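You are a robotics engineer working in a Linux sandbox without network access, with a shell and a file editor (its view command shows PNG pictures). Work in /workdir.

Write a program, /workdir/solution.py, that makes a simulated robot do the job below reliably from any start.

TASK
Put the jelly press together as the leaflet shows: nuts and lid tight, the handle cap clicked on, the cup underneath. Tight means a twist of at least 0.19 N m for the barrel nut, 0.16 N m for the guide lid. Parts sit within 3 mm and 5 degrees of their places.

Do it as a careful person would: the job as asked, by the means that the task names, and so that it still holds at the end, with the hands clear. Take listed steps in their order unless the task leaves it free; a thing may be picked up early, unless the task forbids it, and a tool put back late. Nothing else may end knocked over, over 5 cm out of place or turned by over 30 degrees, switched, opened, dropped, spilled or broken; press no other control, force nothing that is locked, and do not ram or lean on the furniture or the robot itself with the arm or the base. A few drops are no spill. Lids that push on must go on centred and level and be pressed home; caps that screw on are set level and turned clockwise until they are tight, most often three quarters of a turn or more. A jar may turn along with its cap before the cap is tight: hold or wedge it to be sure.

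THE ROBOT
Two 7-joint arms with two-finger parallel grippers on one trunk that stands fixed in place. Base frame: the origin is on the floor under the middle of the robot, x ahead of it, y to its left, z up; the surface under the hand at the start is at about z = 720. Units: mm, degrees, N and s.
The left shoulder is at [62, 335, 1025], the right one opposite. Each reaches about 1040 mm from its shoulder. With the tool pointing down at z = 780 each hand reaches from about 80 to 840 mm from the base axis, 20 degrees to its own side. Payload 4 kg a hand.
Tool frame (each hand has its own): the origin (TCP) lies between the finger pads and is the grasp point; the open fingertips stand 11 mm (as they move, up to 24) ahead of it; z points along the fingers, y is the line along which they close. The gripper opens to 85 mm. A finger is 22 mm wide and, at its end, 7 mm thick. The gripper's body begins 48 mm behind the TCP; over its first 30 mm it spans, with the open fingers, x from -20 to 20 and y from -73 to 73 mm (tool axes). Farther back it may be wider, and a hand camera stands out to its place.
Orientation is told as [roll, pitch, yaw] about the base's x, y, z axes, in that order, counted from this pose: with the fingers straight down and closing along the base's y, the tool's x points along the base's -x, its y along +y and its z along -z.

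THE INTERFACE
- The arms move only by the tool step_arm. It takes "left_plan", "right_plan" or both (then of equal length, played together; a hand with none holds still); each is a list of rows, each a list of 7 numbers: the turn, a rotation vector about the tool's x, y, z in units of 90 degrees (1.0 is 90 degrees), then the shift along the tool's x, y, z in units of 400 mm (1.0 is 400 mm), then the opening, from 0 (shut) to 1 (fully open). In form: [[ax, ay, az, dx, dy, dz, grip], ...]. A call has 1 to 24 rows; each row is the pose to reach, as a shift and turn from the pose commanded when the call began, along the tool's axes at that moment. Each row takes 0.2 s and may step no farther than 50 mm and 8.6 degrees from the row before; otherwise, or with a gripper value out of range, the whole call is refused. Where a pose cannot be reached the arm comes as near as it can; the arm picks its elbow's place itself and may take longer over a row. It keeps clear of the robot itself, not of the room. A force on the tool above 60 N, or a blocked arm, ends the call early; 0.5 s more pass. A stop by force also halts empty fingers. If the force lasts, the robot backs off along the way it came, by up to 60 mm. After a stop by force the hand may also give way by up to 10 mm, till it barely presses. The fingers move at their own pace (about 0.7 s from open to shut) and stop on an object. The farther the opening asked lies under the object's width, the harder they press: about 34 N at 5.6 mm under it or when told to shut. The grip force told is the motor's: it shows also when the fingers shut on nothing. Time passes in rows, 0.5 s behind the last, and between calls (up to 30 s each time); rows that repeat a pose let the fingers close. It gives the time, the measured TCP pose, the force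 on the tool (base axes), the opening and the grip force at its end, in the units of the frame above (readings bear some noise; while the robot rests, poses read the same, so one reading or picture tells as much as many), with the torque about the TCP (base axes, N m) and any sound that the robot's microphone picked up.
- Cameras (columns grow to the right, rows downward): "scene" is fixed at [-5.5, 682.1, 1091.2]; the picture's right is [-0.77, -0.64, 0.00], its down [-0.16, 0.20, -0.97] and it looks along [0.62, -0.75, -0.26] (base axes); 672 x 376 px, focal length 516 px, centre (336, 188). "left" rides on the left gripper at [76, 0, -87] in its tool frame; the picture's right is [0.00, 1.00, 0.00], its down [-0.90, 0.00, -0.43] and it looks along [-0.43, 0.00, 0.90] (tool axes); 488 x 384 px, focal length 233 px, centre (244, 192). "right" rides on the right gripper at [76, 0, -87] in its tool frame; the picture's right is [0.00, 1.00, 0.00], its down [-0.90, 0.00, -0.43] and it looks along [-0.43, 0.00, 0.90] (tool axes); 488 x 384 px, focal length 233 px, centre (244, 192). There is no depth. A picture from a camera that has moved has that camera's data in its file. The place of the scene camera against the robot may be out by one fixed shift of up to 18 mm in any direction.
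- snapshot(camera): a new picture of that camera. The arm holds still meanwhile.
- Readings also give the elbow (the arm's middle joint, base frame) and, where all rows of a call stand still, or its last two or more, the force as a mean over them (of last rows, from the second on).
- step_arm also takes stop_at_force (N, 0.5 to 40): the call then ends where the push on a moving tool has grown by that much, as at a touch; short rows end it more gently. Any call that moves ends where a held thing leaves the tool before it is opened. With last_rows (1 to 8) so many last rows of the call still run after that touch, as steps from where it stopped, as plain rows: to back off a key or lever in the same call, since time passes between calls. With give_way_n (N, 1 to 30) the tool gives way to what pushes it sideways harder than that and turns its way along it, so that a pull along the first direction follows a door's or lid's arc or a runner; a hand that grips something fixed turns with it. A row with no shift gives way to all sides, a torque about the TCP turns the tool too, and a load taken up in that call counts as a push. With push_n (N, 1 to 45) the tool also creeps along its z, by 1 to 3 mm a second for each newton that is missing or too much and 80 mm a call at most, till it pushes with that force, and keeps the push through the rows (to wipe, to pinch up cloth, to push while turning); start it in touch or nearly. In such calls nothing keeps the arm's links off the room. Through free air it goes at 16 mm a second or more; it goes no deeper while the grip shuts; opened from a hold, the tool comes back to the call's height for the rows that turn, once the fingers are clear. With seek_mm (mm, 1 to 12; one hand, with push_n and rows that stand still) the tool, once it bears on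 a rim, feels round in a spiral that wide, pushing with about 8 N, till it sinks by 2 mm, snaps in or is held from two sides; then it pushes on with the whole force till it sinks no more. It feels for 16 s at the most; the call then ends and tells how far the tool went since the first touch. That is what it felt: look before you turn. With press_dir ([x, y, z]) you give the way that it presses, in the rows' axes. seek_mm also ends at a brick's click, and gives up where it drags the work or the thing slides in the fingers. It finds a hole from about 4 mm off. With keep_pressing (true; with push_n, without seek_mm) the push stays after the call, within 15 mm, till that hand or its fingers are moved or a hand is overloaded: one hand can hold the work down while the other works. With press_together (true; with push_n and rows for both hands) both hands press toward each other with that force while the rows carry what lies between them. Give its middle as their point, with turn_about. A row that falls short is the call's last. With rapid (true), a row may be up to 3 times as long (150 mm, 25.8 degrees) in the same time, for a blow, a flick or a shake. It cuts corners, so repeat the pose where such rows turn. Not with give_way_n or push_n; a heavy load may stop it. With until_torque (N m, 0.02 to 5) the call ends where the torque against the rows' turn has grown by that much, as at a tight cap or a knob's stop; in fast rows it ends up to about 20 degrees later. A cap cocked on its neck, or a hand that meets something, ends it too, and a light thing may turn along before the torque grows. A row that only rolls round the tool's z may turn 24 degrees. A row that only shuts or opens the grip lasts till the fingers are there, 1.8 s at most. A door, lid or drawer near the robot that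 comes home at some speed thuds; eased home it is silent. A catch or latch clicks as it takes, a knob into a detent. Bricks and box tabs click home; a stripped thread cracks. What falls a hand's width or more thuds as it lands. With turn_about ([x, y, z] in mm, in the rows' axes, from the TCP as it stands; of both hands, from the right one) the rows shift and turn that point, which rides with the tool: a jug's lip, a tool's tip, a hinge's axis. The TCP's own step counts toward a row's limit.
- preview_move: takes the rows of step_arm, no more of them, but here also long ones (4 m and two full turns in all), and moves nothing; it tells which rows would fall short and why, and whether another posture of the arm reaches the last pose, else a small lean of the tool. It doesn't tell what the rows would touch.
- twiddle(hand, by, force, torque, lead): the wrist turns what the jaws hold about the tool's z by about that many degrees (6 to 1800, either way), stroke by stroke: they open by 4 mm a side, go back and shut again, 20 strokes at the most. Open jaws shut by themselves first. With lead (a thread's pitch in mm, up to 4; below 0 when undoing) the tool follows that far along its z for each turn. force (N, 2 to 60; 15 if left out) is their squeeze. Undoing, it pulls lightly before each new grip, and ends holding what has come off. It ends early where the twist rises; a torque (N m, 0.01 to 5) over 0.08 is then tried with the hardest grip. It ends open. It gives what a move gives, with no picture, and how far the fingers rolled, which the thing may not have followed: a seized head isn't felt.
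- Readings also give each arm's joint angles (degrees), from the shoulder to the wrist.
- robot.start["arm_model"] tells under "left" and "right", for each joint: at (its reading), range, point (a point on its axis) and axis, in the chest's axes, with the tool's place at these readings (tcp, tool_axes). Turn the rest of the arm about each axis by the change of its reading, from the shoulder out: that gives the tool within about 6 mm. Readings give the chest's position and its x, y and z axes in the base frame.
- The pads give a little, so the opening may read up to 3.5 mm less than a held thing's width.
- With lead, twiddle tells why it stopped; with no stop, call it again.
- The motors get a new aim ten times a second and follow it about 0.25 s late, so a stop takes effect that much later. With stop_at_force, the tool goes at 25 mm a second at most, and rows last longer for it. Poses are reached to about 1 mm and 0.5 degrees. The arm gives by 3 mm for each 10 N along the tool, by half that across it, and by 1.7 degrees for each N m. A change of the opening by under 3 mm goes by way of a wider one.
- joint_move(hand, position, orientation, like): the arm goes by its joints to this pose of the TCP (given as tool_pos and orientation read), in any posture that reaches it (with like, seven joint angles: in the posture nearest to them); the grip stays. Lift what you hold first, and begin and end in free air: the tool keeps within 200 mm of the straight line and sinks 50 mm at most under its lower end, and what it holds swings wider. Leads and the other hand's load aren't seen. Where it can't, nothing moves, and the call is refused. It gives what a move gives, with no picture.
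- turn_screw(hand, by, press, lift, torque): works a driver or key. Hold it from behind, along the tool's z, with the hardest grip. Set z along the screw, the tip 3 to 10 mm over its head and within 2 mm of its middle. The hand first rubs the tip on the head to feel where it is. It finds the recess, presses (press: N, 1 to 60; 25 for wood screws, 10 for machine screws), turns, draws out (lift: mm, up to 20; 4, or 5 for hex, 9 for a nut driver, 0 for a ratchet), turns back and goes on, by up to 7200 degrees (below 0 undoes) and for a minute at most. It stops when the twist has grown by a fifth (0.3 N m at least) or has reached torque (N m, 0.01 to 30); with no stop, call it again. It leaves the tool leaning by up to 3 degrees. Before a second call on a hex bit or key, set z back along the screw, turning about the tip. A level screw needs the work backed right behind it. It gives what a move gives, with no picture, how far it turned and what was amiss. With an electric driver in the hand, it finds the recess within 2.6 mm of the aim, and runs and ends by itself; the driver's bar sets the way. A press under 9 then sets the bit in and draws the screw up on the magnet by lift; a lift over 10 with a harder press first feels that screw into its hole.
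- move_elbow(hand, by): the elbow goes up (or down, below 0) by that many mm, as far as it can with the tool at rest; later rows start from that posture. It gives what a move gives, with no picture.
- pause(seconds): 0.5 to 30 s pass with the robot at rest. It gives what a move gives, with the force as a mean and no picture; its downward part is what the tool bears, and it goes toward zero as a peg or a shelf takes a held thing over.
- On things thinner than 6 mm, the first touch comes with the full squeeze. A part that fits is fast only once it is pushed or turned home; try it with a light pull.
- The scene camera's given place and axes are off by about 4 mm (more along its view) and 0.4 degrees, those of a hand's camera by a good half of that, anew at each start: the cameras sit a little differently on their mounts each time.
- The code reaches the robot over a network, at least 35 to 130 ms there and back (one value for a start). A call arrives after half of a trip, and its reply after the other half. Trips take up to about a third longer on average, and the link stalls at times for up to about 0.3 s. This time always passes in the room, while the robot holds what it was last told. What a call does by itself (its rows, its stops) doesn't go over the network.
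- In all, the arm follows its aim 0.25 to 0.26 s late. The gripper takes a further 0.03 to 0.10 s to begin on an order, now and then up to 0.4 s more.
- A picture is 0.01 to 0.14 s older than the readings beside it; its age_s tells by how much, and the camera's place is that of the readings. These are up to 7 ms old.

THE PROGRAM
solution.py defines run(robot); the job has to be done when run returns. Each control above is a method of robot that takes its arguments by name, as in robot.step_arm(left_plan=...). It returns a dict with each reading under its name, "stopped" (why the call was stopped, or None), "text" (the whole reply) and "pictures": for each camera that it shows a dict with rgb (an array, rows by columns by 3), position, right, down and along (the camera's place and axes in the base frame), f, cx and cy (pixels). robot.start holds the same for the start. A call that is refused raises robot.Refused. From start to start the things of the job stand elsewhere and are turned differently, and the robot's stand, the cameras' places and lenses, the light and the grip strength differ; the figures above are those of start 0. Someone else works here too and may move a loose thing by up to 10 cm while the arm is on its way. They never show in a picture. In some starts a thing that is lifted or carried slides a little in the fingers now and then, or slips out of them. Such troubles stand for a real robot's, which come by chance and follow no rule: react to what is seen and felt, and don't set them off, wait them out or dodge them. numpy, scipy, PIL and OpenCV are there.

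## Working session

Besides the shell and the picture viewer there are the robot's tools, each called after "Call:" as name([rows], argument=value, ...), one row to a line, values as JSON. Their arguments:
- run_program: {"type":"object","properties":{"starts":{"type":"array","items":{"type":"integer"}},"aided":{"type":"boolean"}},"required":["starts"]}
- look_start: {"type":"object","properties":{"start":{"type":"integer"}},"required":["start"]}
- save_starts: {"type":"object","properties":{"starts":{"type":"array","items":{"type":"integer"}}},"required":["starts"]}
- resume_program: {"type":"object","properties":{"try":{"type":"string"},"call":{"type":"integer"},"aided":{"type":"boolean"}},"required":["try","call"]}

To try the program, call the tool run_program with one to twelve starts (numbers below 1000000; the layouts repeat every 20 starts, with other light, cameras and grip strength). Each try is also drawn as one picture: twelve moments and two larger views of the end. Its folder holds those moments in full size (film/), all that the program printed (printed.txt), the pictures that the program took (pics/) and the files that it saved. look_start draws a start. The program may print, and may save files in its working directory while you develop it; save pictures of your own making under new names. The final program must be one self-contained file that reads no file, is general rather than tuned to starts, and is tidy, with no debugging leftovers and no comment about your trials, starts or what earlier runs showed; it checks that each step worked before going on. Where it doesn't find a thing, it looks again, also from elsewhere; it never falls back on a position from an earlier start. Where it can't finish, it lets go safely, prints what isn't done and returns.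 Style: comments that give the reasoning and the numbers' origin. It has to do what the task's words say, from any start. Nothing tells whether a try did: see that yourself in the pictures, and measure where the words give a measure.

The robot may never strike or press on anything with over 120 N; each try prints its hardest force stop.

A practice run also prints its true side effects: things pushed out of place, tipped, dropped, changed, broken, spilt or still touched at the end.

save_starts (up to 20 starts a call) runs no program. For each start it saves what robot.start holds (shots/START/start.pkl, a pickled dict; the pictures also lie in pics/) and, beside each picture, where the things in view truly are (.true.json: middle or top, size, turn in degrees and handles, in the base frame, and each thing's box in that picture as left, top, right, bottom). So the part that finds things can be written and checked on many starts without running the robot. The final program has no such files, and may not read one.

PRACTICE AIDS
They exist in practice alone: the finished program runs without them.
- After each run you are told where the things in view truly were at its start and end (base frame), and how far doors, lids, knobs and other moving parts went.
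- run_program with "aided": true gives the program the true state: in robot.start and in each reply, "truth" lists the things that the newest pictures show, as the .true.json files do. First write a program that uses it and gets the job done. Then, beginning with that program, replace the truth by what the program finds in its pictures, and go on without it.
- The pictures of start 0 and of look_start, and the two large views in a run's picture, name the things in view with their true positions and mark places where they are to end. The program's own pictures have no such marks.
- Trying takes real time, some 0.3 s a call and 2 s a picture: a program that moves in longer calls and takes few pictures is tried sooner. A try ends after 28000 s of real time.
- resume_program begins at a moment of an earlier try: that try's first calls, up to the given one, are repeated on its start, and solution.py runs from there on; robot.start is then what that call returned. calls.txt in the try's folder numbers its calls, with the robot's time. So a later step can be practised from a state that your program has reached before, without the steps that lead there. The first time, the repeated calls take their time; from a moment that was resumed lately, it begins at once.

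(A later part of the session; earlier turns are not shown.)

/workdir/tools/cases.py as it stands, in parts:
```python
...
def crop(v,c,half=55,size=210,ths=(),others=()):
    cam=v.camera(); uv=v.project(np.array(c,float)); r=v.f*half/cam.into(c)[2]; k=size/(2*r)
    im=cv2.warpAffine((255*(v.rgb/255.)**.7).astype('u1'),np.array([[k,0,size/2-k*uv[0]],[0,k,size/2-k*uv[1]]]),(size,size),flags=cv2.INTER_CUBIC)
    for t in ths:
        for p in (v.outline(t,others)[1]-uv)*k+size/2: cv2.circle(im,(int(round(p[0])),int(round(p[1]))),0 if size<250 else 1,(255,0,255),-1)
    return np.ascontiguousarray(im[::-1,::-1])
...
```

View /workdir/runs/035_start179/film.png

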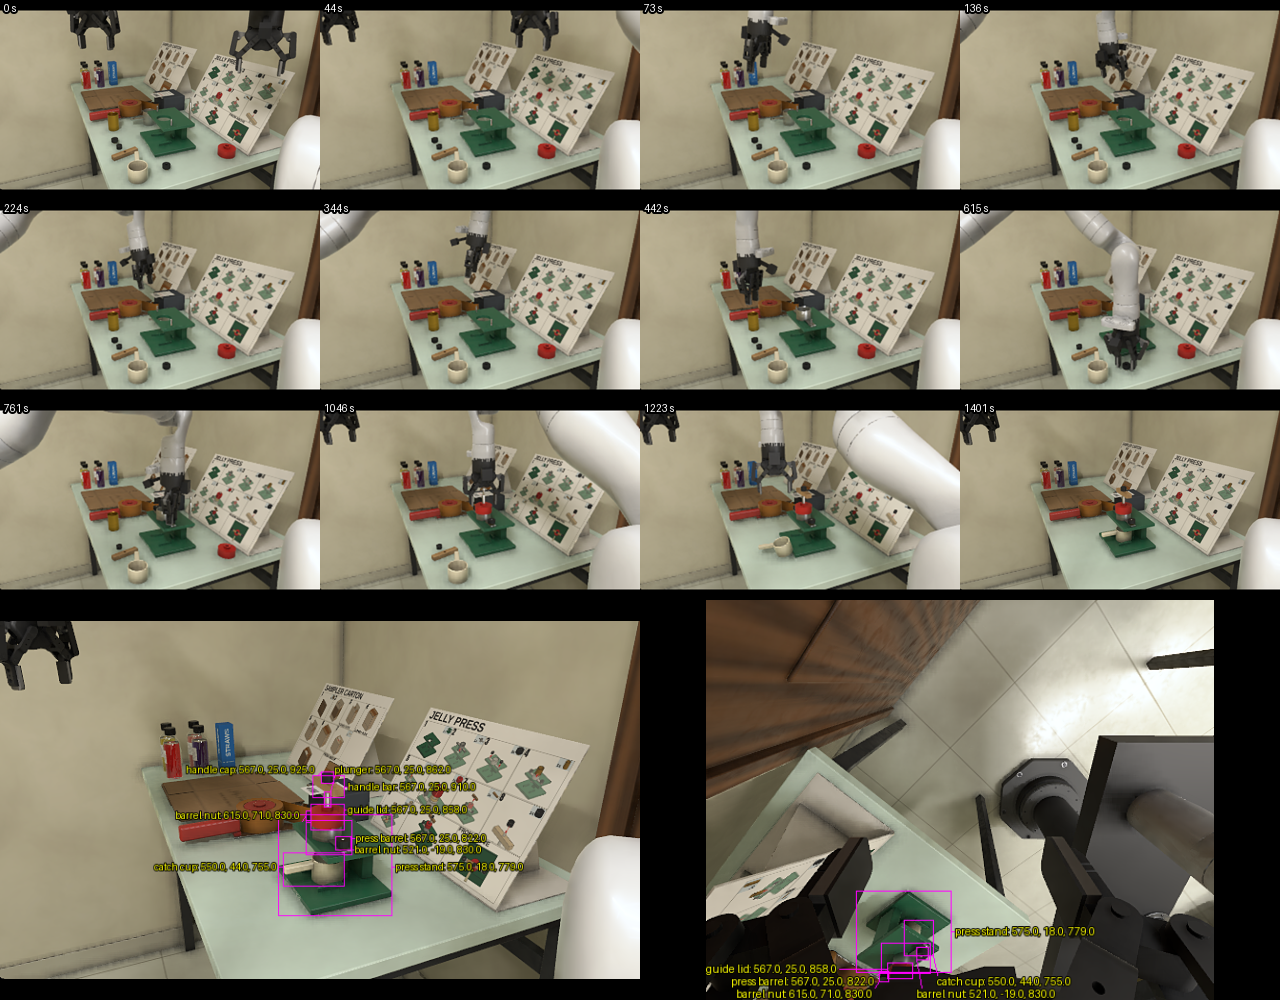

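```bash
cd /workdir && python3 - <<'E'
import glob, numpy as np
from PIL import Image, ImageDraw
ims=[]
for s in range(172,184):
    f=sorted(glob.glob(f'runs/035_start{s}/film/*.png'))[-1]
    im=Image.open(f).convert('RGB'); a=np.array(im).astype(int)
    # green stand
    g=(a[...,1]>a[...,0]+25)&(a[...,1]>a[...,2]+10)&(a[...,1]<130)
    import cv2
    n,l,st,c=cv2.connectedComponentsWithStats(cv2.morphologyEx(g.astype(np.uint8),cv2.MORPH_CLOSE,np.ones((5,5),np.uint8)))
    k=1+np.argmax(st[1:,4]) if n>1 else 0; x,y=c[k]
    cr=im.crop((int(x-110),int(y-130),int(x+110),int(y+70))).resize((330,300),Image.LANCZOS)
    ImageDraw.Draw(cr).text((4,4),str(s),fill=(255,255,0)); ims.append(cr)
W=Image.new('RGB',(330*4,300*3))
for i,c in enumerate(ims): W.paste(c,(330*(i%4),300*(i//4)))
W.save('view/ends035.png')
# true end poses: stand x,y,yaw ; cup ; barrel ; nuts
D={172:((638,119,-83),(603,115,-83),(629,118,-83),(629,118,97),[(636,53),(620,182)]),
173:((627,129,-88),(592,129,-88),(618,128,-87),(617,129,92),[(615,194),(620,64)]),
174:((468,-52,-77),(434,-60,-77),(459,-54,-77),(459,-54,103),[(444,10),(473,-117)]),
175:((455,3,-86),(419,1,-85),(445,3,-87),(445,2,95),[(440,67),(450,-62)]),
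176:((518,22,-173),(514,57,-173),(517,32,-173),(517,31,6),[(452,24),(581,39)]),
177:((500,68,-90),(464,69,-90),(491,67,-90),(490,67,90),[(490,133),(490,3)]),
178:((450,-32,-90),(414,-32,-90),(441,-31,90),(441,-31,-90),[(440,-97),(440,33)]),
179:((575,18,-136),(550,44,-136),(567,25,-136),(567,25,-136),[(521,-19),(615,71)]),
180:((500,68,-90),(465,68,-90),(491,69,-90),(491,69,-90),[(491,133),(490,3)]),
181:((578,13,-135),(553,38,-135),(572,20,-136),(571,20,-135),[(617,66),(525,-26)]),
182:((498,75,-89),(462,74,-90),(488,75,-90),(488,75,-89),[(488,10),(487,140)]),
183:((567,15,94),(603,19,95),(577,16,-85),(577,17,-86),[(582,-49),(572,81)])}
for s,(st,cup,bar,hb,nuts) in D.items():
    t=np.radians(st[2]); R=np.array([[np.cos(t),-np.sin(t)],[np.sin(t),np.cos(t)]])
    L=lambda p:(R.T@(np.array(p[:2])-st[:2])).round(1)
    print(s,'cup',L(cup),cup[2]-st[2],'barrel',L(bar),(bar[2]-st[2]+90)%180-90,'bar',L(hb),(hb[2]-st[2]+90)%180-90,'nuts',L(nuts[0]),L(nuts[1]))
E
grep -n -A32 "def screw" solution.py; grep -n -i -B3 -A22 "click" solution.py | sed -n 1,90p
```

```text
172 cup [ -0.3 -35.2] 0 barrel [-0.1 -9.1] 0 bar [-0.1 -9.1] 0 nuts [ 65.3 -10. ] [-64.7 -10.2]
173 cup [ -1.2 -35. ] 0 barrel [ 0.7 -9. ] 1 bar [ -0.3 -10. ] 0 nuts [-65.4  -9.7] [64.7 -9.3]
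174 cup [  0.1 -34.9] 0 barrel [-0.1 -9.2] 0 bar [-0.1 -9.2] 0 nuts [-65.8  -9.4] [64.5 -9.7]
175 cup [ -0.5 -36.1] 1 barrel [ -0.7 -10. ] -1 bar [  0.3 -10. ] 1 nuts [-64.9 -10.5] [64.5 -9.5]
176 cup [ -0.3 -35.2] 0 barrel [ -0.2 -10. ] 0 bar [-0.1 -9.1] -1 nuts [ 65.3 -10. ] [-64.6  -9.2]
177 cup [ -1. -36.] 0 barrel [ 1. -9.] 0 bar [  1. -10.] 0 nuts [-65. -10.] [ 65. -10.]
178 cup [ -0. -36.] 0 barrel [-1. -9.] 0 bar [-1. -9.] 0 nuts [ 65. -10.] [-65. -10.]
179 cup [ -0.1 -36.1] 0 barrel [  0.9 -10.6] 0 bar [  0.9 -10.6] 0 nuts [ 64.5 -10.9] [-65.6 -10.3]
180 cup [ -0. -35.] 0 barrel [-1. -9.] 0 bar [-1. -9.] 0 nuts [-65.  -9.] [ 65. -10.]
181 cup [ -0.  -35.4] 0 barrel [-0.7 -9.2] -1 bar [-0.  -9.9] 0 nuts [-65.1  -9.9] [65.1 -9.9]
182 cup [  0.4 -36. ] -1 barrel [ -0.2 -10. ] -1 bar [ -0.2 -10. ] 0 nuts [ 64.8 -11.1] [-65.2  -9.9]
183 cup [  1.5 -36.2] 1 barrel [  0.3 -10. ] 1 bar [  1.3 -10.1] 0 nuts [-64.9 -10.5] [65.5 -9.6]
1792:    def screw(self, step):
1793-        """Runs the part down its thread in strokes of the wrist and tightens it to 0.3 N m. Weak fingers slip on
1794-        a nut before that, so less is then asked, but never under 0.22, which is still above the task's figures."""
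1795-        grip, needed = GRIPS[step.kind], (step.rests - step.seat) / step.thread
1796-        opening, twist = grip.width + 10, 0.3
1797-        # The nut's knurl stays between the pads all the way down; over the lid the palm keeps 2 mm off the rod.
1798-        lowest = step.seat + 29.5 if step.kind == 'nut' else 160.6
1799-        arm, over = self.come_over(step.place(self.stand.pose).p, opening)
1800-        for _ in range(round(2 * needed) + 4):
1801-            if arm.roll > -60:
1802-                check(arm.spin(-min(300, arm.roll + 160), 0), 'turning back')
1803-            stroke = min(300, 175 - arm.roll)
1804-            start = over(lowest + step.thread * stroke / 360)
1805-            check(arm.come_down(start, 4), f'taking the {step.kind} again')
1806-            arm.settle(start)
1807-            arm.grip(0)
1808-            if abs(arm.width - grip.width) > 3:
1809-                raise Trouble(f'the fingers read {arm.width:.0f} mm on the {step.kind}')
1810-            yaw = arm.pose.yaw
1811-            stopped = arm.spin(stroke, step.thread, until_torque=0.08)
1812-            self.turns += (stroke - (stroke - yaw + arm.pose.yaw + 20) % 360 + 20) / 360
1813-            tight = stopped and 'torque asked' in arm.twiddle(60, step.thread, torque=twist)
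1814-            if self.turns >= needed - 0.4:
1815-                twist = max(0.22, twist - 0.04 * bool(stopped))
1816-            elif tight:
1817-                # Tight too soon, so it sits askew on its thread: it is undone and let settle.
1818-                arm.twiddle(-360 * (self.turns + 0.4), -step.thread)
1819-                tight, self.turns = False, 0.0
1820-            arm.grip(opening)
1821-            if tight:
1822-                return
1823-        raise Trouble(f'the {step.kind} is not tight on its seat after {self.turns:.1f} turns')
1824-
2-
3-The hands' cameras find the stand and the parts by fitting the edges of simple solids to several pictures. For each
4-part a planner picks the arm, the hold and the way. The part is lowered by touch and then looked at in its place; nuts
5:and lid are screwed down to a set twist, and the cap is pressed until it is heard to click. A part that has been moved
6-or has slipped is searched for, and stood up again if it has fallen over.
7-
8-Units are mm, degrees, N and N m; poses are in the base frame unless it says otherwise.
9-"""
10-import itertools
11-import math
12-from dataclasses import dataclass
13-
14-import cv2
15-import numpy as np
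16-from scipy.ndimage import gaussian_filter
17-from scipy.spatial.transform import Rotation as Rot
18-
19-UP = np.array([0.0, 0.0, 1.0])
20-TOOL_DOWN = np.diag([-1.0, 1.0, -1.0])      # the tool's axes at orientation [0, 0, 0]
21-CAMERA_AT = np.array([76.0, 0.0, -87.0])    # the hand camera, in the tool frame
22-TABLE_Z = 720.0                             # as the task gives it; refined on the stand
23-WRIST_BACK = 309.5                          # wrist centre behind the TCP (arm model)
24-UPPER_ARM, FOREARM = 421.0, 314.5
25-REACH = (270.0, 728.0)                      # shoulder to wrist: 245 folded, 735 stretched
26-FULL_OPEN = 85.0
27-MARGIN = 18                                 # by which hand and load pass other things on their way
--
1822-                return
1823-        raise Trouble(f'the {step.kind} is not tight on its seat after {self.turns:.1f} turns')
1824-
1825:    def click(self, step):
1826-        """Presses the cap with the shut fingertips, a little harder each time, until it is heard to take."""
1827-        arm, over = self.come_over(step.place(self.stand.pose).p, 0)
1828-        touch = step.rests + SHAPES['cap'].high[2] + tips_ahead(0)
1829-        check(arm.move(over(touch + 4), 4, stop_at_force=4), 'coming down on the cap')
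1830-        arm.settle(over(touch + 4))
1831-        arm.move(over(touch - 2), 1, stop_at_force=3)
1832-        for force in (15, 22, 30):
1833-            arm.press(force)
1834:            if 'snap' in self.link.heard or 'click' in self.link.heard:
1835-                return check(arm.move(arm.aim.raised(20), 8), 'letting go')
1836:        raise Trouble('the cap did not click')
1837-
1838-    def adjust(self, seen, place):
1839-        """Takes the bar beside the cap, or the cup by its handle, and moves it the last bit to its place."""
1840-        grip = GRIPS[seen.kind]
1841-        holds = itertools.product(((28, 0), (-28, 0)), grip.yaws, [0]) if seen.kind == 'bar' else \
1842-            [(grip.spots[0], 90, -22)]
1843-        grasps = [seen.pose @ grip.tool(*hold) for hold in holds]
1844-        options = [(arm, grasp) for arm in self.arms for grasp in grasps if arm.reaches(grasp)]
1845-        if not options:
1846-            raise Trouble(f'no arm can set the {seen.kind} straight')
1847-        arm, grasp = min(options, key=lambda option: option[0].effort(option[1:]))
1848-        self.use(arm)
1849-        self.travel(arm, grasp, grip.width + 13)
1850-        check(arm.move(grasp, 4, stop_at_force=4), f'reaching for the {seen.kind}')
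1851-        arm.settle(grasp)
1852-        arm.grip(0)
1853-        held, rows = seen.pose.inv() @ arm.aim, 4 + round(seen.pose.angle_to(place) / 3)
1854-        arm.play([blend(seen.pose, place, (row + 1) / rows) @ held for row in range(rows)], stop_at_force=6)
1855-        arm.grip(grip.width + 13)
1856-        check(arm.move(arm.aim.raised(24), 8), 'letting go')
1857-
1858-    def inspect(self):
--
1886-        if step.thread:
1887-            self.screw(step)
1888-        if step.kind == 'cap':
1889:            self.click(step)
1890-        self.built[-1].pose = step.place(self.stand.pose)
1891-        self.done += 1
1892-        return False
1893-
1894-    def work(self):
1895-        """Each step has six tries; after a trouble the hand lets go safely and the robot looks again."""
1896-        tries = 0
1897-        while tries < 6:
1898-            done = self.done
1899-            try:
1900-                self.let_go()
1901-                if self.go_on():
1902-                    return True
1903-            except Trouble as trouble:
1904-                print(trouble)
1905-            tries = tries + 1 if self.done == done else 0
1906-            self.surveyed &= tries != 3
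1907-        return False
1908-
1909-
1910-def run(robot):
```

View /workdir/view/ends035.png

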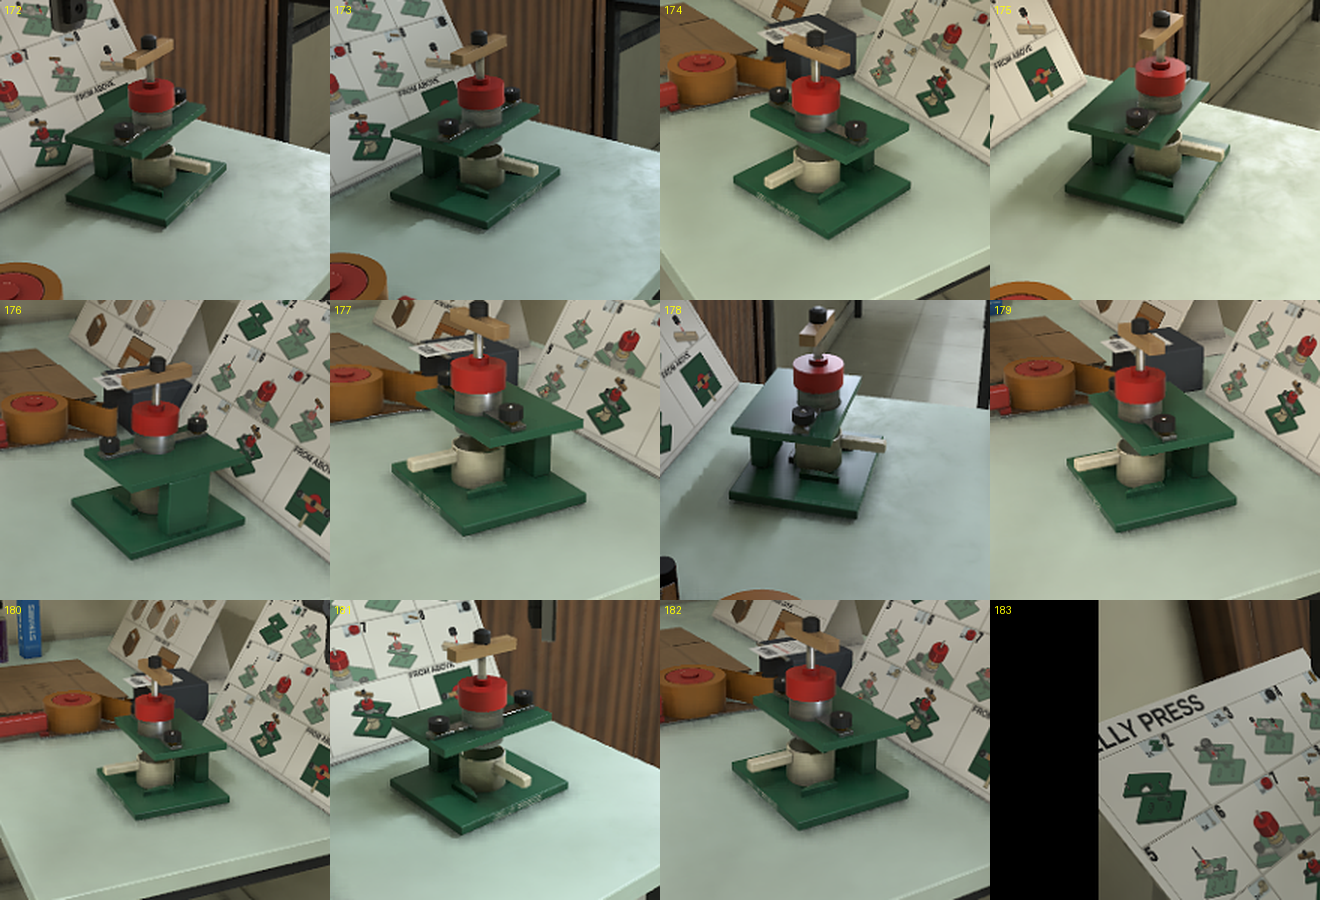

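View /workdir/runs/035_start183/film.png

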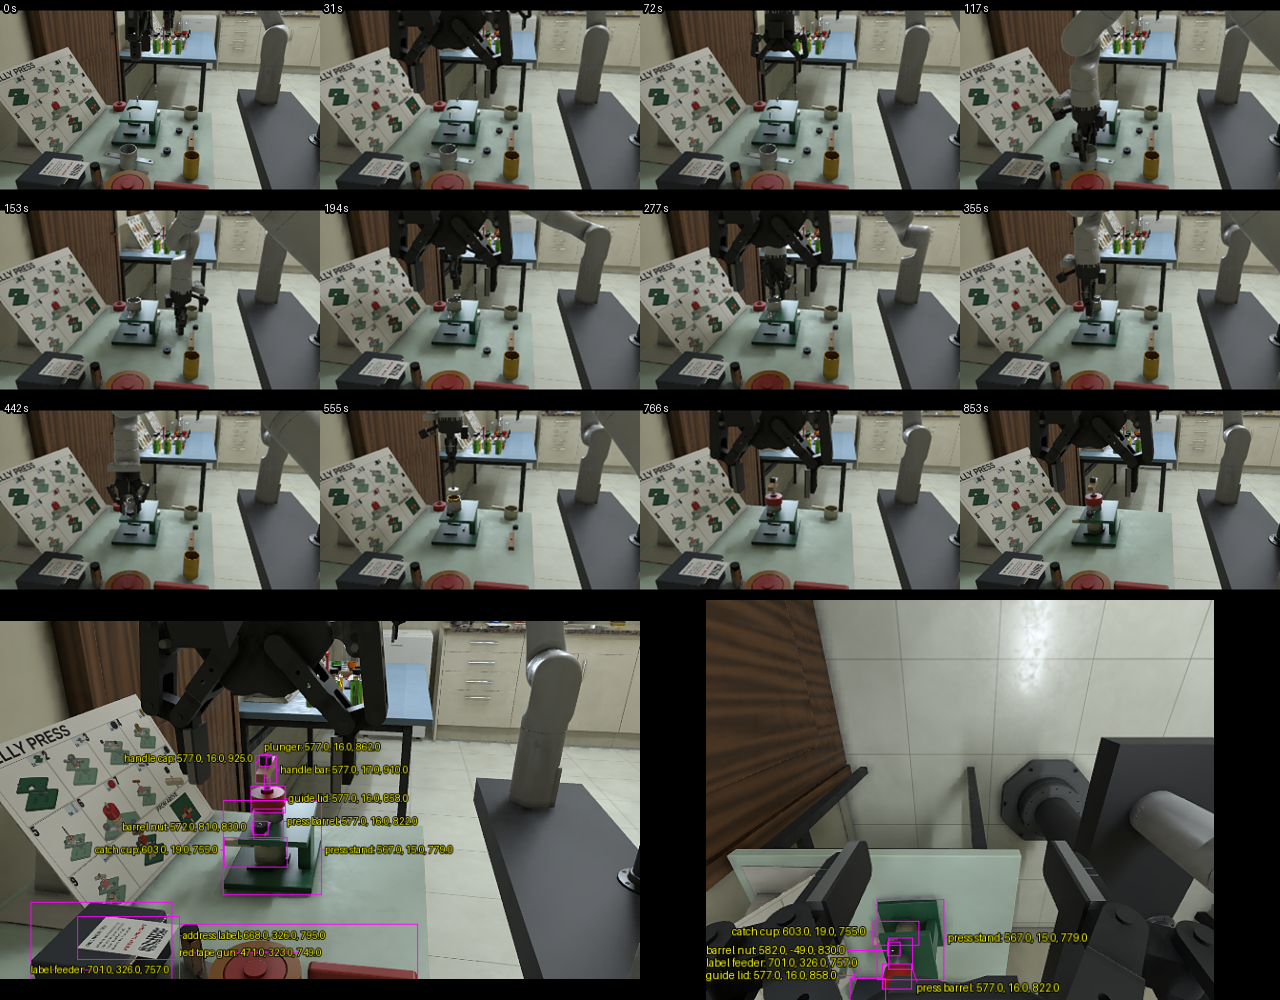

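```bash
cd /workdir && cmp solution.py runs/035_start183/solution.py && echo same; grep -n -i -E "#.*(trial|tried|start [0-9]|earlier|run[s]? show|seen in|measured in|practice|debug|TODO)" solution.py; grep -n "print(" solution.py; sed -n 1,420p solution.py
```

```text
same
1392:        self.failed = []        # arms and grasps that went wrong: others are preferred, and none is tried a third time
1165:                print(refusal)
1640:                print(trouble)
1904:                print(trouble)
1917:            print(trouble)
1919:    print('The press is put together.' if finished else 'Not done: ' + ', '.join(left))
"""Puts the jelly press together in the leaflet's order: barrel, nuts, basket, plunger, lid, bar, cap, cup.

The hands' cameras find the stand and the parts by fitting the edges of simple solids to several pictures. For each
part a planner picks the arm, the hold and the way. The part is lowered by touch and then looked at in its place; nuts
and lid are screwed down to a set twist, and the cap is pressed until it is heard to click. A part that has been moved
or has slipped is searched for, and stood up again if it has fallen over.

Units are mm, degrees, N and N m; poses are in the base frame unless it says otherwise.
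"""
import itertools
import math
from dataclasses import dataclass

import cv2
import numpy as np
from scipy.ndimage import gaussian_filter
from scipy.spatial.transform import Rotation as Rot

UP = np.array([0.0, 0.0, 1.0])
TOOL_DOWN = np.diag([-1.0, 1.0, -1.0])      # the tool's axes at orientation [0, 0, 0]
CAMERA_AT = np.array([76.0, 0.0, -87.0])    # the hand camera, in the tool frame
TABLE_Z = 720.0                             # as the task gives it; refined on the stand
WRIST_BACK = 309.5                          # wrist centre behind the TCP (arm model)
UPPER_ARM, FOREARM = 421.0, 314.5
REACH = (270.0, 728.0)                      # shoulder to wrist: 245 folded, 735 stretched
FULL_OPEN = 85.0
MARGIN = 18                                 # by which hand and load pass other things on their way


class Trouble(Exception):
    """A step did not work; the message says what was seen or felt."""


def wrap(angle):
    return (angle + 180.0) % 360.0 - 180.0


def about(axis, degrees):
    return Rot.from_euler(axis, degrees, degrees=True).as_matrix()


def norm(v):
    return float(np.linalg.norm(v))


def unit(v):
    return v / norm(v)


class Pose:
    """A rigid frame: p is its origin and the columns of R are its axes."""

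    def __init__(self, p=(0, 0, 0), R=np.eye(3)):
        self.p, self.R = np.array(p, float), np.array(R, float)

    def __matmul__(self, other):
        return Pose(self.out(other.p), self.R @ other.R)

    def inv(self):
        return Pose(-self.p @ self.R, self.R.T)

    def out(self, points):
        return np.asarray(points) @ self.R.T + self.p

    def into(self, points):
        return (np.asarray(points) - self.p) @ self.R

    def shifted(self, d):
        return Pose(self.p + d, self.R)

    def raised(self, dz):
        return self.shifted(dz * UP)

    def at_height(self, z):
        return self.raised(z - self.p[2])

    def angle_to(self, other):
        return math.degrees(Rot.from_matrix(self.R.T @ other.R).magnitude())

    @property
    def yaw(self):
        return math.degrees(math.atan2(-self.R[0, 1], self.R[1, 1]))


def upright(x, y, z, yaw=0.0):
    return Pose((x, y, z), about('z', yaw))


def tool_pose(p, yaw, pitch=0.0):
    """The tool pointing down; a pitch above 0 leans the wrist away from the camera's side."""
    return Pose(p, about('z', yaw) @ about('y', pitch) @ TOOL_DOWN)


def blend(a, b, t):
    turn = Rot.from_matrix(a.R.T @ b.R).as_rotvec()
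    return Pose(a.p + t * (b.p - a.p), a.R @ Rot.from_rotvec(t * turn).as_matrix())


# ---------------------------------------------------------------- the arms

class Link:
    """The robot's calls, and the readings that came back last."""

    def __init__(self, robot):
        self.robot, self.last, self.heard = robot, robot.start, ''

    def call(self, name, **arguments):
        try:
            reply = getattr(self.robot, name)(**arguments)
        except self.robot.Refused as refusal:
            raise Trouble(f'{name} was refused: {refusal}') from None
        if 'left_tool_pos' in reply:
            self.last = reply
        self.heard += ' ' + str(reply.get('heard') or '')
        return reply


class Arm:
    def __init__(self, link, side):
        self.link, self.side = link, side
        self.sign = 1 if side == 'left' else -1
        start = link.robot.start
        chest = Pose(start['chest position'], np.array(start['chest axes']).T)
        self.shoulder = chest.out(start['arm_model'][side]['point'][1])
        self.opening = min(FULL_OPEN, self.width)
        self.aim = self.pose            # where the controller is believed to aim: rows count from it
        self.camera_at = self.pose.into(start['pictures'][side]['position'])
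        self.mount = np.zeros(6)        # the camera's error on its mount (mm, degrees)

    def reading(self, name):
        return np.array(self.link.last[f'{self.side}_{name}'], float)

    @property
    def pose(self):
        turn = Rot.from_euler('xyz', self.reading('orientation'), degrees=True).as_matrix()
        return Pose(self.reading('tool_pos'), turn @ TOOL_DOWN)

    @property
    def width(self):
        return float(self.reading('gripper_width'))

    def wrist(self, pose):
        return pose.p - WRIST_BACK * pose.R[:, 2] - self.shoulder

    def stretch(self, pose):
        return norm(self.wrist(pose))

    def bearing(self, pose):
        x, y, _ = self.wrist(pose)
        return math.degrees(math.atan2(y, x))

    def roll_at(self, pose):
        """How far the last joint is turned clockwise with the elbow up; it ends where the yaw is the arm's bearing."""
        return wrap(self.bearing(pose) + 180.0 - pose.yaw)

    @property
    def roll(self):
        return self.sign * self.reading('joint angles')[6]

    @property
    def twisted(self):
        """Whether the shoulder or the wrist has flipped over, so that a joint there works near its end."""
        joints = self.reading('joint angles')
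        return min(joints[1], joints[5]) < 0 or max(abs(joints[0]), abs(joints[4])) > 120

    def reaches(self, pose):
        """The wrist also has to keep off the other arm's shoulder."""
        return REACH[0] < self.stretch(pose) < REACH[1] and norm(self.wrist(pose) + [0, 2 * self.shoulder[1], 0]) > 190

    def strain(self, pose):
        """Grows toward the end of the reach and of the roll, and where the wrist would have to bend backward."""
        x, y, z = self.wrist(pose)
        stretch, level = math.hypot(x, y, z), math.hypot(x, y)
        at_wrist = math.acos((stretch ** 2 + FOREARM ** 2 - UPPER_ARM ** 2) / (2 * stretch * FOREARM))
        forearm = math.asin(z / stretch) - at_wrist
        bend = math.sin(forearm) * (x * pose.R[0, 2] + y * pose.R[1, 2]) / level - math.cos(forearm) * pose.R[2, 2]
        return max(0, stretch - 660) / 30 + max(0, abs(self.roll_at(pose)) - 135) / 20 + max(0, 0.3 - bend) * 8

    def effort(self, poses):
        """The cost of going through the poses: the worst strain, the rolling, and the way to the first two."""
        rolls = [self.roll] + [self.roll_at(pose) for pose in poses]
        way = np.diff([pose.p for pose in (self.aim, *poses[:2])], axis=0)
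        return max(map(self.strain, poses)) + np.abs(np.diff(rolls)).sum() / 300 + sum(map(norm, way)) / 600

    def within_reach(self, pose, reach=REACH[1] - 8):
        """The pose, drawn level toward the shoulder as far as is needed."""
        wrist = self.wrist(pose)
        room = math.sqrt(max(reach ** 2 - wrist[2] ** 2, 1))
        return pose.shifted(min(0, room / norm(wrist[:2]) - 1) * wrist * [1, 1, 0])

    def rows(self, poses, opening):
        rows, turn = [], np.zeros(3)
        for pose in poses:
            step = self.aim.inv() @ pose
            short = Rot.from_matrix(step.R).as_rotvec(degrees=True)
            turn = min(short, short * (1 - 360 / max(norm(short), 1e-6)), key=lambda way_round: norm(way_round - turn))
            rows.append([float(v) for v in (*turn / 90.0, *step.p / 400.0, opening / FULL_OPEN)])
        return rows

    def follow_up(self, target, reply):
        """After a call the aim is its last row, unless a stop or a short row reset it to the tool."""
        here = self.pose
        lost = reply['stopped'] or norm(here.p - target.p) > 3.0 or here.angle_to(target) > 1.5
        self.aim = here if lost else blend(target, here, 0.3)

    def play(self, poses, opening=None, **options):
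        """Goes through the poses, a row each; returns why it stopped early, or None."""
        self.opening = self.opening if opening is None else opening
        poses, again = list(poses), False
        while poses:
            chunk, at = [], self.aim
            while poses and len(chunk) < 24:
                rows = math.ceil(max(norm(poses[0].p - at.p) / 48, at.angle_to(poses[0]) / 8.4))     # a row's limits
                at = poses.pop(0) if rows <= 1 else blend(at, poses[0], 1 / rows)
                chunk.append(at)
            reply = self.link.call('step_arm', **{self.side + '_plan': self.rows(chunk, self.opening)}, **options)
            self.follow_up(at, reply)
            if reply['stopped']:
                return reply['stopped']
            if norm(self.pose.p - at.p) > 7 or self.pose.angle_to(at) > 4:
                if again:
                    return 'the arm fell short'
                poses, again = [at] + poses, True       # the aim may only have been off, as after a push
        return None

    def path(self, start, goal, step=40.0, turn=None):
        """A straight line in even rows. The yaw changes by turn degrees, the lean the shortest way."""
        turn = wrap(goal.yaw - start.yaw) if turn is None else turn
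        level = Pose(goal.p, about('z', -turn) @ goal.R)
        count = math.ceil(max(1, norm(goal.p - start.p) / step, math.hypot(turn, start.angle_to(level)) / 7.5))
        poses = []
        for t in np.arange(1, count + 1) / count:
            pose = blend(start, level, t)
            poses.append(Pose(pose.p, about('z', t * turn) @ pose.R))
        return poses

    def way_round(self, start, goal):
        """How far the yaw has to turn between the poses for the last joint to stay within its range."""
        roll = self.roll_at(start)
        if start is self.aim:
            roll = self.roll + wrap(roll - self.roll)
        return wrap(self.bearing(goal) - self.bearing(start)) + roll - self.roll_at(goal)

    def route(self, line, body, floor, lift_needed):
        """The line, raised as is needed and so that the body keeps floor mm off the table. It rises and sinks once."""
        rows_apart = np.abs(np.subtract.outer(np.arange(len(line)), np.arange(len(line))))
        for early in (0, 1):        # in the end it rises a row early, as the arm cuts corners
            under = np.array([pose.out(body)[:, 2].min() for pose in line])
            lift = np.maximum(lift_needed(line), TABLE_Z + floor - under)
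            z = np.array([pose.p[2] for pose in line]) + np.maximum(lift, 0)
            z = np.minimum(np.maximum.accumulate(z), np.maximum.accumulate(z[::-1])[::-1])
            z = (z - 25.0 * np.maximum(rows_apart - early, 0)).max(1)
            line = [pose.at_height(height) for pose, height in zip(line, z)]
            line[1:-1] = map(self.within_reach, line[1:-1])
        return line

    def previews(self, *legs):
        """Whether the robot itself finds the legs in reach, one after the other."""
        count = 24 // len(legs)
        poses = [leg[i] for leg in legs for i in np.unique(np.linspace(0, len(leg) - 1, count).round().astype(int))]
        try:
            reply = self.link.call('preview_move', **{self.side + '_plan': self.rows(poses, self.opening)})
        except Trouble:
            return False
        return 'fall short' not in reply['text']

    def move(self, goal, step=40.0, opening=None, **options):
        return self.play(self.path(self.aim, goal, step), opening, **options)

    def come_down(self, goal, step):
        """Goes level to above the goal, then down to it unless it touches something."""
        return self.move(goal.at_height(self.aim.p[2])) or self.move(goal, step, stop_at_force=5)

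    def follow(self, route, opening=None):
        """Rises to a route's start, straight up as far as the arm stretches, and goes along it."""
        rise = [self.within_reach(pose, REACH[1] + 5) for pose in self.path(self.aim, route[0], 22)]
        return self.play(rise) or self.play(route[1:], opening)

    def untwist(self, goal):
        """Goes to a pose high in free air by the joints, into the posture with the elbow up and ahead."""
        like = [-self.sign * self.bearing(goal), 15, 0, 85, 0, 80, self.sign * self.roll_at(goal)]
        self.link.call('joint_move', hand=self.side, position=goal.p.tolist(), like=like,
                       orientation=Rot.from_matrix(goal.R @ TOOL_DOWN).as_euler('xyz', degrees=True).tolist())
        self.aim = self.pose

    def settle(self, goal):
        """Works off what is left of the pose error, at half gain since the joints stick a little."""
        for _ in range(4):
            here = self.pose
            if norm((goal.p - here.p)[:2]) < 0.4 and here.angle_to(goal) < 0.5:
                return
            half = blend(here, goal, 0.5)
            self.move(Pose(self.aim.p + half.p - here.p, half.R @ here.R.T @ self.aim.R))

    def grip(self, opening):
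        self.play([self.aim], opening)

    def spin(self, degrees, pitch, **options):
        """Rolls the tool clockwise along a thread; rows that only roll may turn 24 degrees."""
        count = math.ceil(abs(degrees) / 23.5)
        poses = [self.aim @ upright(0, 0, pitch * turn / 360, turn) for turn in np.linspace(0, degrees, count + 1)[1:]]
        rows = [[0, 0, turn / 90, 0, 0, pitch * turn / 360 / 400, self.opening / FULL_OPEN]
                for turn in np.linspace(0, degrees, count + 1)[1:].tolist()]
        reply = self.link.call('step_arm', **{self.side + '_plan': rows}, **options)
        self.follow_up(poses[-1], reply)
        return reply['stopped']

    def twiddle(self, degrees, pitch, **options):
        reply = self.link.call('twiddle', hand=self.side, by=float(degrees), lead=pitch, **options)
        self.aim, self.opening = self.pose, self.width
        return reply['stopped'] or ''

    def press(self, force, **options):
        """Creeps straight down until it pushes with the force."""
        reply = self.link.call('step_arm', **{self.side + '_plan': self.rows([self.aim] * 10, self.opening)},
                               push_n=force, press_dir=(-UP @ self.aim.R).tolist(), **options)
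        self.aim = self.pose
        return reply['stopped']


# ---------------------------------------------------------------- the shapes of the things and of the hand

class Shape:
    """Solids in a thing's own frame: ('rod', x, y, r, z0, z1) along z, ('bore', ...) cut out, and
    ('box', x0, x1, y0, y1, z0, z1). Those under plain take up room but have no edges worth fitting.
    A dark thing shows nothing but its silhouette."""

    def __init__(self, *solids, plain=(), dark=False):
        self.drawn, self.solids, self.dark = solids, solids + tuple(plain), dark
        points = np.vstack([self.edges(s, None)[0] for s in self.solids])
        self.low, self.high = points.min(0), points.max(0)
        self.middle = (self.low + self.high) / 2
        self.radius = float(np.linalg.norm(points - self.middle, axis=1).max())
        self.points = points
        inside = np.random.default_rng(0).uniform(self.low, self.high, (3000, 3))
        self.core = inside[self.distance(inside, filled=True) < -1.5][:150]

    def distance(self, points, filled=False):
        """Signed distance from the surface, below 0 inside."""
        x, y, z = np.moveaxis(points, -1, 0)
        nearest = np.full(x.shape, np.inf)
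        for kind, *s in self.solids:
            gaps = [np.maximum(s[-2] - z, z - s[-1])]
            if kind == 'box':
                gaps += [np.maximum(s[0] - x, x - s[1]), np.maximum(s[2] - y, y - s[3])]
            else:
                gaps += [np.hypot(x - s[0], y - s[1]) - s[2]]
            if kind != 'bore':
                outside = np.sqrt(sum(np.maximum(g, 0) ** 2 for g in gaps))
                nearest = np.minimum(nearest, outside + np.minimum(np.maximum.reduce(gaps), 0))
            elif not filled:
                nearest = np.maximum(nearest, -np.maximum(gaps[0] - 1, gaps[1]))
        return nearest

    @staticmethod
    def edges(solid, eye):
        """Points about 3.5 mm apart on a solid's edges and on its outline from the eye, with their directions."""
        kind, *s = solid
        points, directions = [], []

        def line(a, b):
            a, b = np.array(a, float), np.array(b, float)
            count = min(30, max(2, round(norm(b - a) / 3.5)))
            points.append(a + np.outer((np.arange(count) + 0.5) / count, b - a))
            directions.append(np.tile((b - a) / norm(b - a), (count, 1)))

        if kind == 'box':
            for a, b in itertools.combinations(itertools.product(s[0:2], s[2:4], s[4:6]), 2):
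                if sum(p != q for p, q in zip(a, b)) == 1:
                    line(a, b)
        else:
            x, y, r, z0, z1 = s
            a = np.linspace(0, 2 * np.pi, max(12, 4 * round(r / 1.8)), endpoint=False)
            for z in (z0, z1):
                points.append(np.c_[x + r * np.cos(a), y + r * np.sin(a), np.full(len(a), z)])
                directions.append(np.c_[-np.sin(a), np.cos(a), 0 * a])
            if kind == 'rod':
                sides = np.arange(4) * np.pi / 2
                if eye is not None:
                    half = math.acos(r / max(r, math.hypot(eye[0] - x, eye[1] - y)))
                    sides = math.atan2(eye[1] - y, eye[0] - x) + np.array([-half, half])
                for b in sides:
                    foot = (x + r * math.cos(b), y + r * math.sin(b))
                    line((*foot, z0), (*foot, z1))
        return np.vstack(points), np.vstack(directions)

    def hides(self, points, eye):
        """Which of the points have this shape between them and the eye."""
        rays = eye - points
        rays /= np.linalg.norm(rays, axis=1)[:, None]
        to_middle = self.middle - points
        along = (to_middle * rays).sum(1)
        near = (np.linalg.norm(to_middle - along[:, None] * rays, axis=1) < self.radius) & (along > -self.radius)
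        steps = np.r_[np.arange(0, 8, 0.7), np.arange(8, 2 * self.radius + 8, 2.0)]
        steps = np.maximum(along[near] - self.radius, 0)[:, None] + steps
        hidden = np.zeros(len(points), bool)
        hidden[near] = (self.distance(points[near, None] + steps[..., None] * rays[near, None]) < -0.3).any(1)
        return hidden

    def outline(self, eye):
        """The edge points that can be seen from the eye, and their directions."""
        points, directions = (np.vstack(part) for part in zip(*(self.edges(s, eye) for s in self.drawn)))
        seen = ~self.hides(points, eye)
        if self.dark:
            # On the silhouette, the way on behind the point is free too. Corners blur, so they are left out.
            rays = points - eye
            seen &= ~self.hides(points, points + rays)
            seen &= np.abs((rays * directions).sum(1)) < 0.8 * np.linalg.norm(rays, axis=1)
        return points[seen], directions[seen]


# Sizes in mm, from close pictures: an edge stands where it shows, at the foot of its bevel. The stand's origin
# is on the table under its hole, with x along the studs and -y to its front; a part's is under its axis.
STUD_X, BASE_TOP, PLATE_TOP, LID_TOP = 65.0, 14.0, 97.0, 146.0
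SHAPES = {
    'stand': Shape(('box', -85, 85, -64.8, 85, 4.3, 11.7), ('box', -82, 82, -33.9, 78.1, 87.3, 96.4),
                   ('bore', 0, 0, 25.7, 87.3, 96.4),
                   plain=[('box', -30, 30, 58, 78, 12, 87),
                          ('rod', -STUD_X, 0, 3, 96.4, 119), ('rod', STUD_X, 0, 3, 96.4, 119)]),
    'barrel': Shape(('rod', 0, 0, 24.4, 0, 59.3), ('bore', 0, 0, 22.4, 2.5, 59.3), ('bore', 0, 0, 19.5, 0, 2.5),
```

```bash
cd /workdir && python3 - <<'E'
import tokenize,io
src=open('solution.py').read()
for t in tokenize.generate_tokens(io.StringIO(src).readline):
    if t.start[0]>420 and (t.type==tokenize.COMMENT or (t.type==tokenize.STRING and t.string.startswith('"""'))):
        print(t.start[0],' '.join(t.string.split()))
E
```

```text
434 # The turn after which a thing looks the same; the others are round.
437 # How a part can come to rest after a fall: its lean from upright, and its turn about its own axis. An ear, the handle
438 # or the rod's tip then touches the table; the lid or a nut may also rest on its boss and rim, the bar stand on end.
445 """The pose with these axes in which the thing rests on the level with its middle over x and y."""
474 """Whether much of its bulk would lie inside the other thing. A hollow part may well cover a small one."""
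479 """The fingertips swing on 57 mm links: 11 mm ahead of the TCP when open, 25 when shut."""
484 """The corners of the pads, the links and the palm as convex pieces in the tool frame."""
495 # Behind the fingers, as one hand's camera sees the other hand: wrist, cable box, camera, its stalk, sensor bar.
502 """Points over the hand's surface, in the tool frame."""
508 # so close that no ear of the barrel passes between
512 # ---------------------------------------------------------------- seeing
526 """Each pixel's edge as a vector at twice its angle, nearing length 1 for a clear edge whatever its contrast or sign. Grain is about 1 unit of Lab a pixel, so edges count from 2 on."""
540 """One picture of a hand's camera."""
545 # The camera's place is taken from the tool's reading, since the moves are measured by that too.
550 # What the hand covers, with 5 pixels to spare for the camera's error on its mount.
570 """The thing's edge points in sight: in its own frame, in the picture, and their normals there."""
586 """What the picture shows where the thing should be in sight."""
596 """Looks along each normal for the strongest edge nearby; gives how far off it is and how strong."""
610 """How well the pictures show the thing where it is thought to be: about 0.6 if they do, 0 to 0.2 if not."""
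621 """Above 0 if an end that shows at these pixels (rings from its middle outward) looks like the part's underside."""
623 # The holes in its floor are small dark spots, which take 3 or more units of light on average.
624 # The far half of its mouth has shades and glints, but such spots take under 1 there.
629 # The cap's hole has under 0.35 of the light of the face round it, the middle of its dome over 0.6.
634 """The basket, the nuts and the cap have much the same outline from either end. Above 0 if what the views show of the ends fits the pose, below 0 if the part is the other way round."""
636 # its brass collar has a yellow of 16 or more, the rest of it 3 or less
651 # A plain dark face is no proof of the cap's top, as its side looks the same.
657 """For each kind of part, how much more a colour speaks for it than for anything else in the first pictures."""
666 # low for steel, which mirrors its surroundings
677 """Near 1 if the pictures have the thing's colours where it is thought to be, near 0 if not."""
684 """How well each pixel, or one beside it, goes with the kind."""
691 # how far a fit may shift (mm) and turn (degrees) a thing that stands
692 # the task's figures for the hands' cameras
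696 """Moves the thing along and about the axes until its edges lie on the pictures' edges (robust least squares). The cameras of the arms in calibrate are moved on their mounts along with it."""
736 """The likeliest poses of a part that leans on something within 24 mm of a spot, with its lowest point on the level. Its outline is tried in turns about 20 degrees apart, against edges that are blurred to match."""
755 # with its axis about right, it is turned round that, and end over end
763 """Pictures laid onto level planes over a piece of the table. Edges that truly lie at a plane's height fall on each other there from all views, so a rim of known size and height stands out."""
772 # where no candidates are wanted
775 """Each view laid onto the plane, with where it sees the plane."""
794 """The likeliest places of a thing that rests so, by the level edges that it shows from above."""
822 # from above, the bulk of a lying part looks much the same either way round
829 # ---------------------------------------------------------------- the room round the work
832 """Points on printed and patterned surfaces, from features that two views agree on."""
853 """The leaning plane that most features above the table lie on, as a frame on its foot line (x along the foot, y away behind it), with its slope and the features on it; None if there is none."""
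874 """How high things reach (base z) over each 2 mm cell of the room ahead; 0 where the table is bare."""
890 """How far each point is from the nearest stretch of bare table that is 30 mm wide or more."""
896 """How far each pose must rise for the body's points to pass everything by the margin."""
904 """How near the body comes to anything, in steps of 2 mm up to 14."""
909 """What stands round the work: the leaflet as a ramp, and the rest by where no view shows bare table. Gives two maps: of the leaflet alone, and with the rest, whose height of 80 is a guess."""
919 # The sheet's blank border bears no features, so it is taken as 80 wider each way; it is 265 high.
929 # a shadow takes up to half of the light and leaves the hue
934 # patches under 53 mm square are blind spots behind parts
939 # ---------------------------------------------------------------- how the parts are held, and where they go
943 # what the gripper reads on it
944 # height of the fingertips on the part
945 # height of the middle of the pads' contact
946 # of the tool against the part
947 # where on the part it may be held, the best first
950 """The tool's pose in the part's frame; a leaning fingertip's lower corner keeps 2.5 mm off the table."""
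958 # Above the ears, and across them so that the camera sees one.
961 # Only 9.5 mm of it stand out of the barrel, so it is held by its top and slides the last 7 mm.
964 # By the top of the rim: any deeper, and the palm would meet the plunger's rod.
975 # in the part's frame
977 # of using it rather than the plainest
988 # its end may be all that stands clear
990 # camera outward and wrist leaning out, to pass the lid
992 # leaning farther, the links would meet the rod
1000 """The directions in a fallen part that may come up next, a quarter turn nearer to upright. The bar is longer than the fingers open, so from its side it goes by way of standing on end; either face of it may be the top."""
1014 """Holds on that piece of the part, closing along across, by which it can be turned by the angle about that line, and the part's axes after that. The hand leans by about half of the turn one way to take the part and by the rest the other way to set it down, and stays off the table both times."""
1020 # the pads have to lie flat on two of its sides
1037 # The more of its length between the pads, and the nearer its middle, the better.
1043 # It may be let fall the last 2 mm; the open fingers must pass it both from above and away again.
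1055 """The holds by which a part can be set down on the table, each list with the part's axes there."""
1058 # head or rod
1063 # To get a part away from a wall as it lies, the fingers may also close aslant round it, or on a small one's ends.
1072 """Heights are those of the part's underside above the table, as felt by lowering it."""
1074 # where it ends
1075 # where it first meets what guides it
1077 # the pitch
1078 # where it rests on the start of its thread or on its catch
1081 """The ways in, each as poses of the part from above the entry to where it is lowered."""
1083 # From the front or a side, between the rails' top (21.5) and the barrel's underside (72 less its own
1084 # 41.5), to 4 mm before the stop at the back. The front way starts so far out that the cup can come low.
1093 # In the leaflet's order.
1105 # ---------------------------------------------------------------- what stands where
1113 """What is known to stand where, and the looking and the free moves that go with it."""
1118 # the arm at work; the other one is parked
1121 # where the things stood when they were first seen
1123 # whether the stand's place can be relied on
1124 # a spot where a part went missing or something went wrong
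1140 """Empty fingers pass over the tallest loose part wherever it stands, since somebody may move it, and over a part that was lost as if it stood on the top plate."""
1149 """Takes an empty hand to the goal, or as far down toward it as there is room."""
1153 """Above the leaflet's top, out of the other arm's way, and so far out that the upper arm still leans ahead."""
1157 # with a joint at its end, the arm only gains some 30 mm a try
1164 # the posture is only awkward, so the work can go on in it
1176 """The arm at work if it reaches high over the spot with ease, else the nearer one."""
1181 """Two views from 350 mm above the table, which cover what the arm reaches on its side."""
1190 """Views of a spot from all sides, at changing heights and leans so that they also tell the camera's error. Given a direction to look along, they are taken from lower down and farther out."""
1201 # drawn toward the shoulder, it may have to rise again
1203 # a view from short of the goal will do too
1208 """Finds the stand from above, then looks round it with both hands for the parts and for the room."""
1230 """The stand isn't fixed to the table; what is built on it goes along."""
1236 """A single view gives the stand to about 1.2 mm, so only a greater shift of a stud is taken as a move."""
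1248 """Takes the best of the scored poses as those of the missing parts."""
1254 """At first, everything stands upright on the table; this is also when the parts' colours are learnt."""
1264 """Edges count most, colours weed out look-alikes, and in doubt a part is taken as still upright."""
1271 # blur makes its square side look round
1277 """A missing part may have been moved, or have fallen any way up onto the table, the stand or the lid."""
1284 # the robot's own body and the things round the work have look-alikes
1293 # unless one is plainly right, it may lean on something near one
1298 # a lying part looks much the same either way round, so the way that it was laid down counts
1303 """Scored poses for a part that is roughly there; they have to be clearly better than a plain way to rest."""
1311 # either face of it may be its top
1313 # A fit that has drifted into the air has only caught other things' edges.
1317 """Finds a part anew in four low views, two of them along its axis."""
1323 # Steel may show weakly, but that will do where the views before have found it as well.
1332 """Fits a loose part anew in a view; if it is not there, it is struck off the known things."""
1335 # a hand that leans far has it out of sight
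1344 """Strikes off the loose parts whose places are in plain sight and do not show them."""
1353 # ---------------------------------------------------------------- planning how to move a part
1355 # a way onto the table ends this high, since a part may have sunk in the fingers
1360 """Holds on a part, and the ways that it may be brought in them."""
1363 # rather than to its place on the press
1369 # the part's pose in the tool frame
1370 # its poses from above its place to where it is lowered
1371 # those that it has passed, by which the hand can get out again
1374 """The tool's pose that puts the part at this one."""
1392 # arms and grasps that went wrong: others are preferred, and none is tried a third time
1393 # whether the hand must keep off all that is only likely to stand round the work
1396 """The plans among the offers that the arms reach and that leave the hand room; most limits a hold's ways."""
1398 # the holds themselves keep the fingers off what the part rests on
1414 # Room round the hand counts most, then sight of the part, an easy posture and a short way.
1427 """The heights of what surely stands there, and of that with what is likely to."""
1431 """Low, so that a part that slips doesn't fall far, but over any part whose place isn't known. The table's edge may be near, and the map can't tell the drop beyond it from a thing. So the part is first drawn up to 60 mm toward its goal without turning; meanwhile an upright one needs only 2 mm from what is just guessed at."""
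1454 """The best option whose whole way is in reach, or None. The robot is asked twice at most for a hold and arm."""
1472 """Ways onto the roomiest spots between where the things stood at first, which are surely on the table."""
1490 """A plan to move a part that no hand can take on from where it is, or else the neighbour in its way."""
1499 # A move only helps if it opens an option that is better than those which the robot has just turned down.
1514 """The moves that would get the part nearer to its place, the most welcome first; None where there is none."""
1515 # To turn a part up, the hand leans far and its back comes low over the table. Where that is crowded,
1516 # the part goes to a roomier spot first, and before that the neighbour that hinders this.
1529 # ---------------------------------------------------------------- handling a part
1534 # the plan that is being carried out
1537 """Looks from above and again with the fingers round the part, then shuts them."""
1547 # sideways, the pads centre it
1560 """Between flat pads a part can sink and tilt by its weight, and a round one can roll; a picture tells."""
1566 # 8 pixels at the ear's hole are only some 4 degrees, so the fit starts from several turns
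1573 # The round rims on the press beneath can pass for the part's own, so its colours have to be there too.
1576 # half of what counts as seen: it would miss its place and fall
1578 # The fit itself is good to about 1.5 mm, so a smaller shift, or one upward, is not believed.
1593 """Lowers the part at 10 mm a second until it touches; tells how far above the depth it then is."""
1601 """Opens, rises off the part and goes back out the way it came."""
1610 """Sets the held part on the table at the end of its way."""
1620 """After a trouble: a part that is still held goes back to where it was taken from."""
1627 # a loss is noticed some way after it
1629 # Still held, but by another of its widths, so it has slid by up to a pad's length.
1638 # to be found anew, in case it was taken the wrong way up
1647 # ---------------------------------------------------------------- the job
1652 # how many of the steps are finished
1653 # how far the part of the present step has been screwed down
1656 """The step's part if the views show it in its place, else None. The cup has play along its rails, and the bar and the barrel may be turned any way."""
1665 # The edges of the press can pass for those of a part that isn't there, so the part has to show its colour
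1666 # too. Only the plunger can't: all but its rod is sunk in the basket.
1671 """The barrel sinks just as deep with its ears beside the studs. That takes a turn of 10 degrees or more (8.4 + 3 mm at 65), while with the studs in the ears' holes it has under 1."""
1676 """Looks round where a part went missing, then round the stand, then farther out, where it may have rolled."""
1695 """Spots on the bare table, 170 mm apart, from the stand outward."""
1704 """Finds the missing parts; the one for the present step may have dropped right into its place."""
1719 # which is held too far out for the stand to be in sight
1727 # A part that is caught stands 7.5 mm too high or more. One that is only wedged goes in when the hand
1728 # pushes and gives way sideways; one that is on a rim has to feel for its hole.
1742 """Slides the cup back between the rails, just off the base, until it touches the stop. The arm gives about 2 mm by then, so a touch before that is the base's friction and calls for more lift."""
1753 """Brings the step's part from the table to its place and looks that it is there."""
1782 """Brings an empty hand above a spot on the press; gives the arm, and its upright pose at a height there."""
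1793 """Runs the part down its thread in strokes of the wrist and tightens it to 0.3 N m. Weak fingers slip on a nut before that, so less is then asked, but never under 0.22, which is still above the task's figures."""
1797 # The nut's knurl stays between the pads all the way down; over the lid the palm keeps 2 mm off the rod.
1817 # Tight too soon, so it sits askew on its thread: it is undone and let settle.
1826 """Presses the cap with the shut fingertips, a little harder each time, until it is heard to take."""
1839 """Takes the bar beside the cap, or the cup by its handle, and moves it the last bit to its place."""
1859 """Looks at the finished press from all sides; the barrel and what is in it hardly show any more. The bar can turn on its rod and the cup slide between its rails, so these are held to two thirds of the task's limits."""
1878 """Does what is next; tells whether the job is finished."""
1895 """Each step has six tries; after a trouble the hand lets go safely and the robot looks again."""
```

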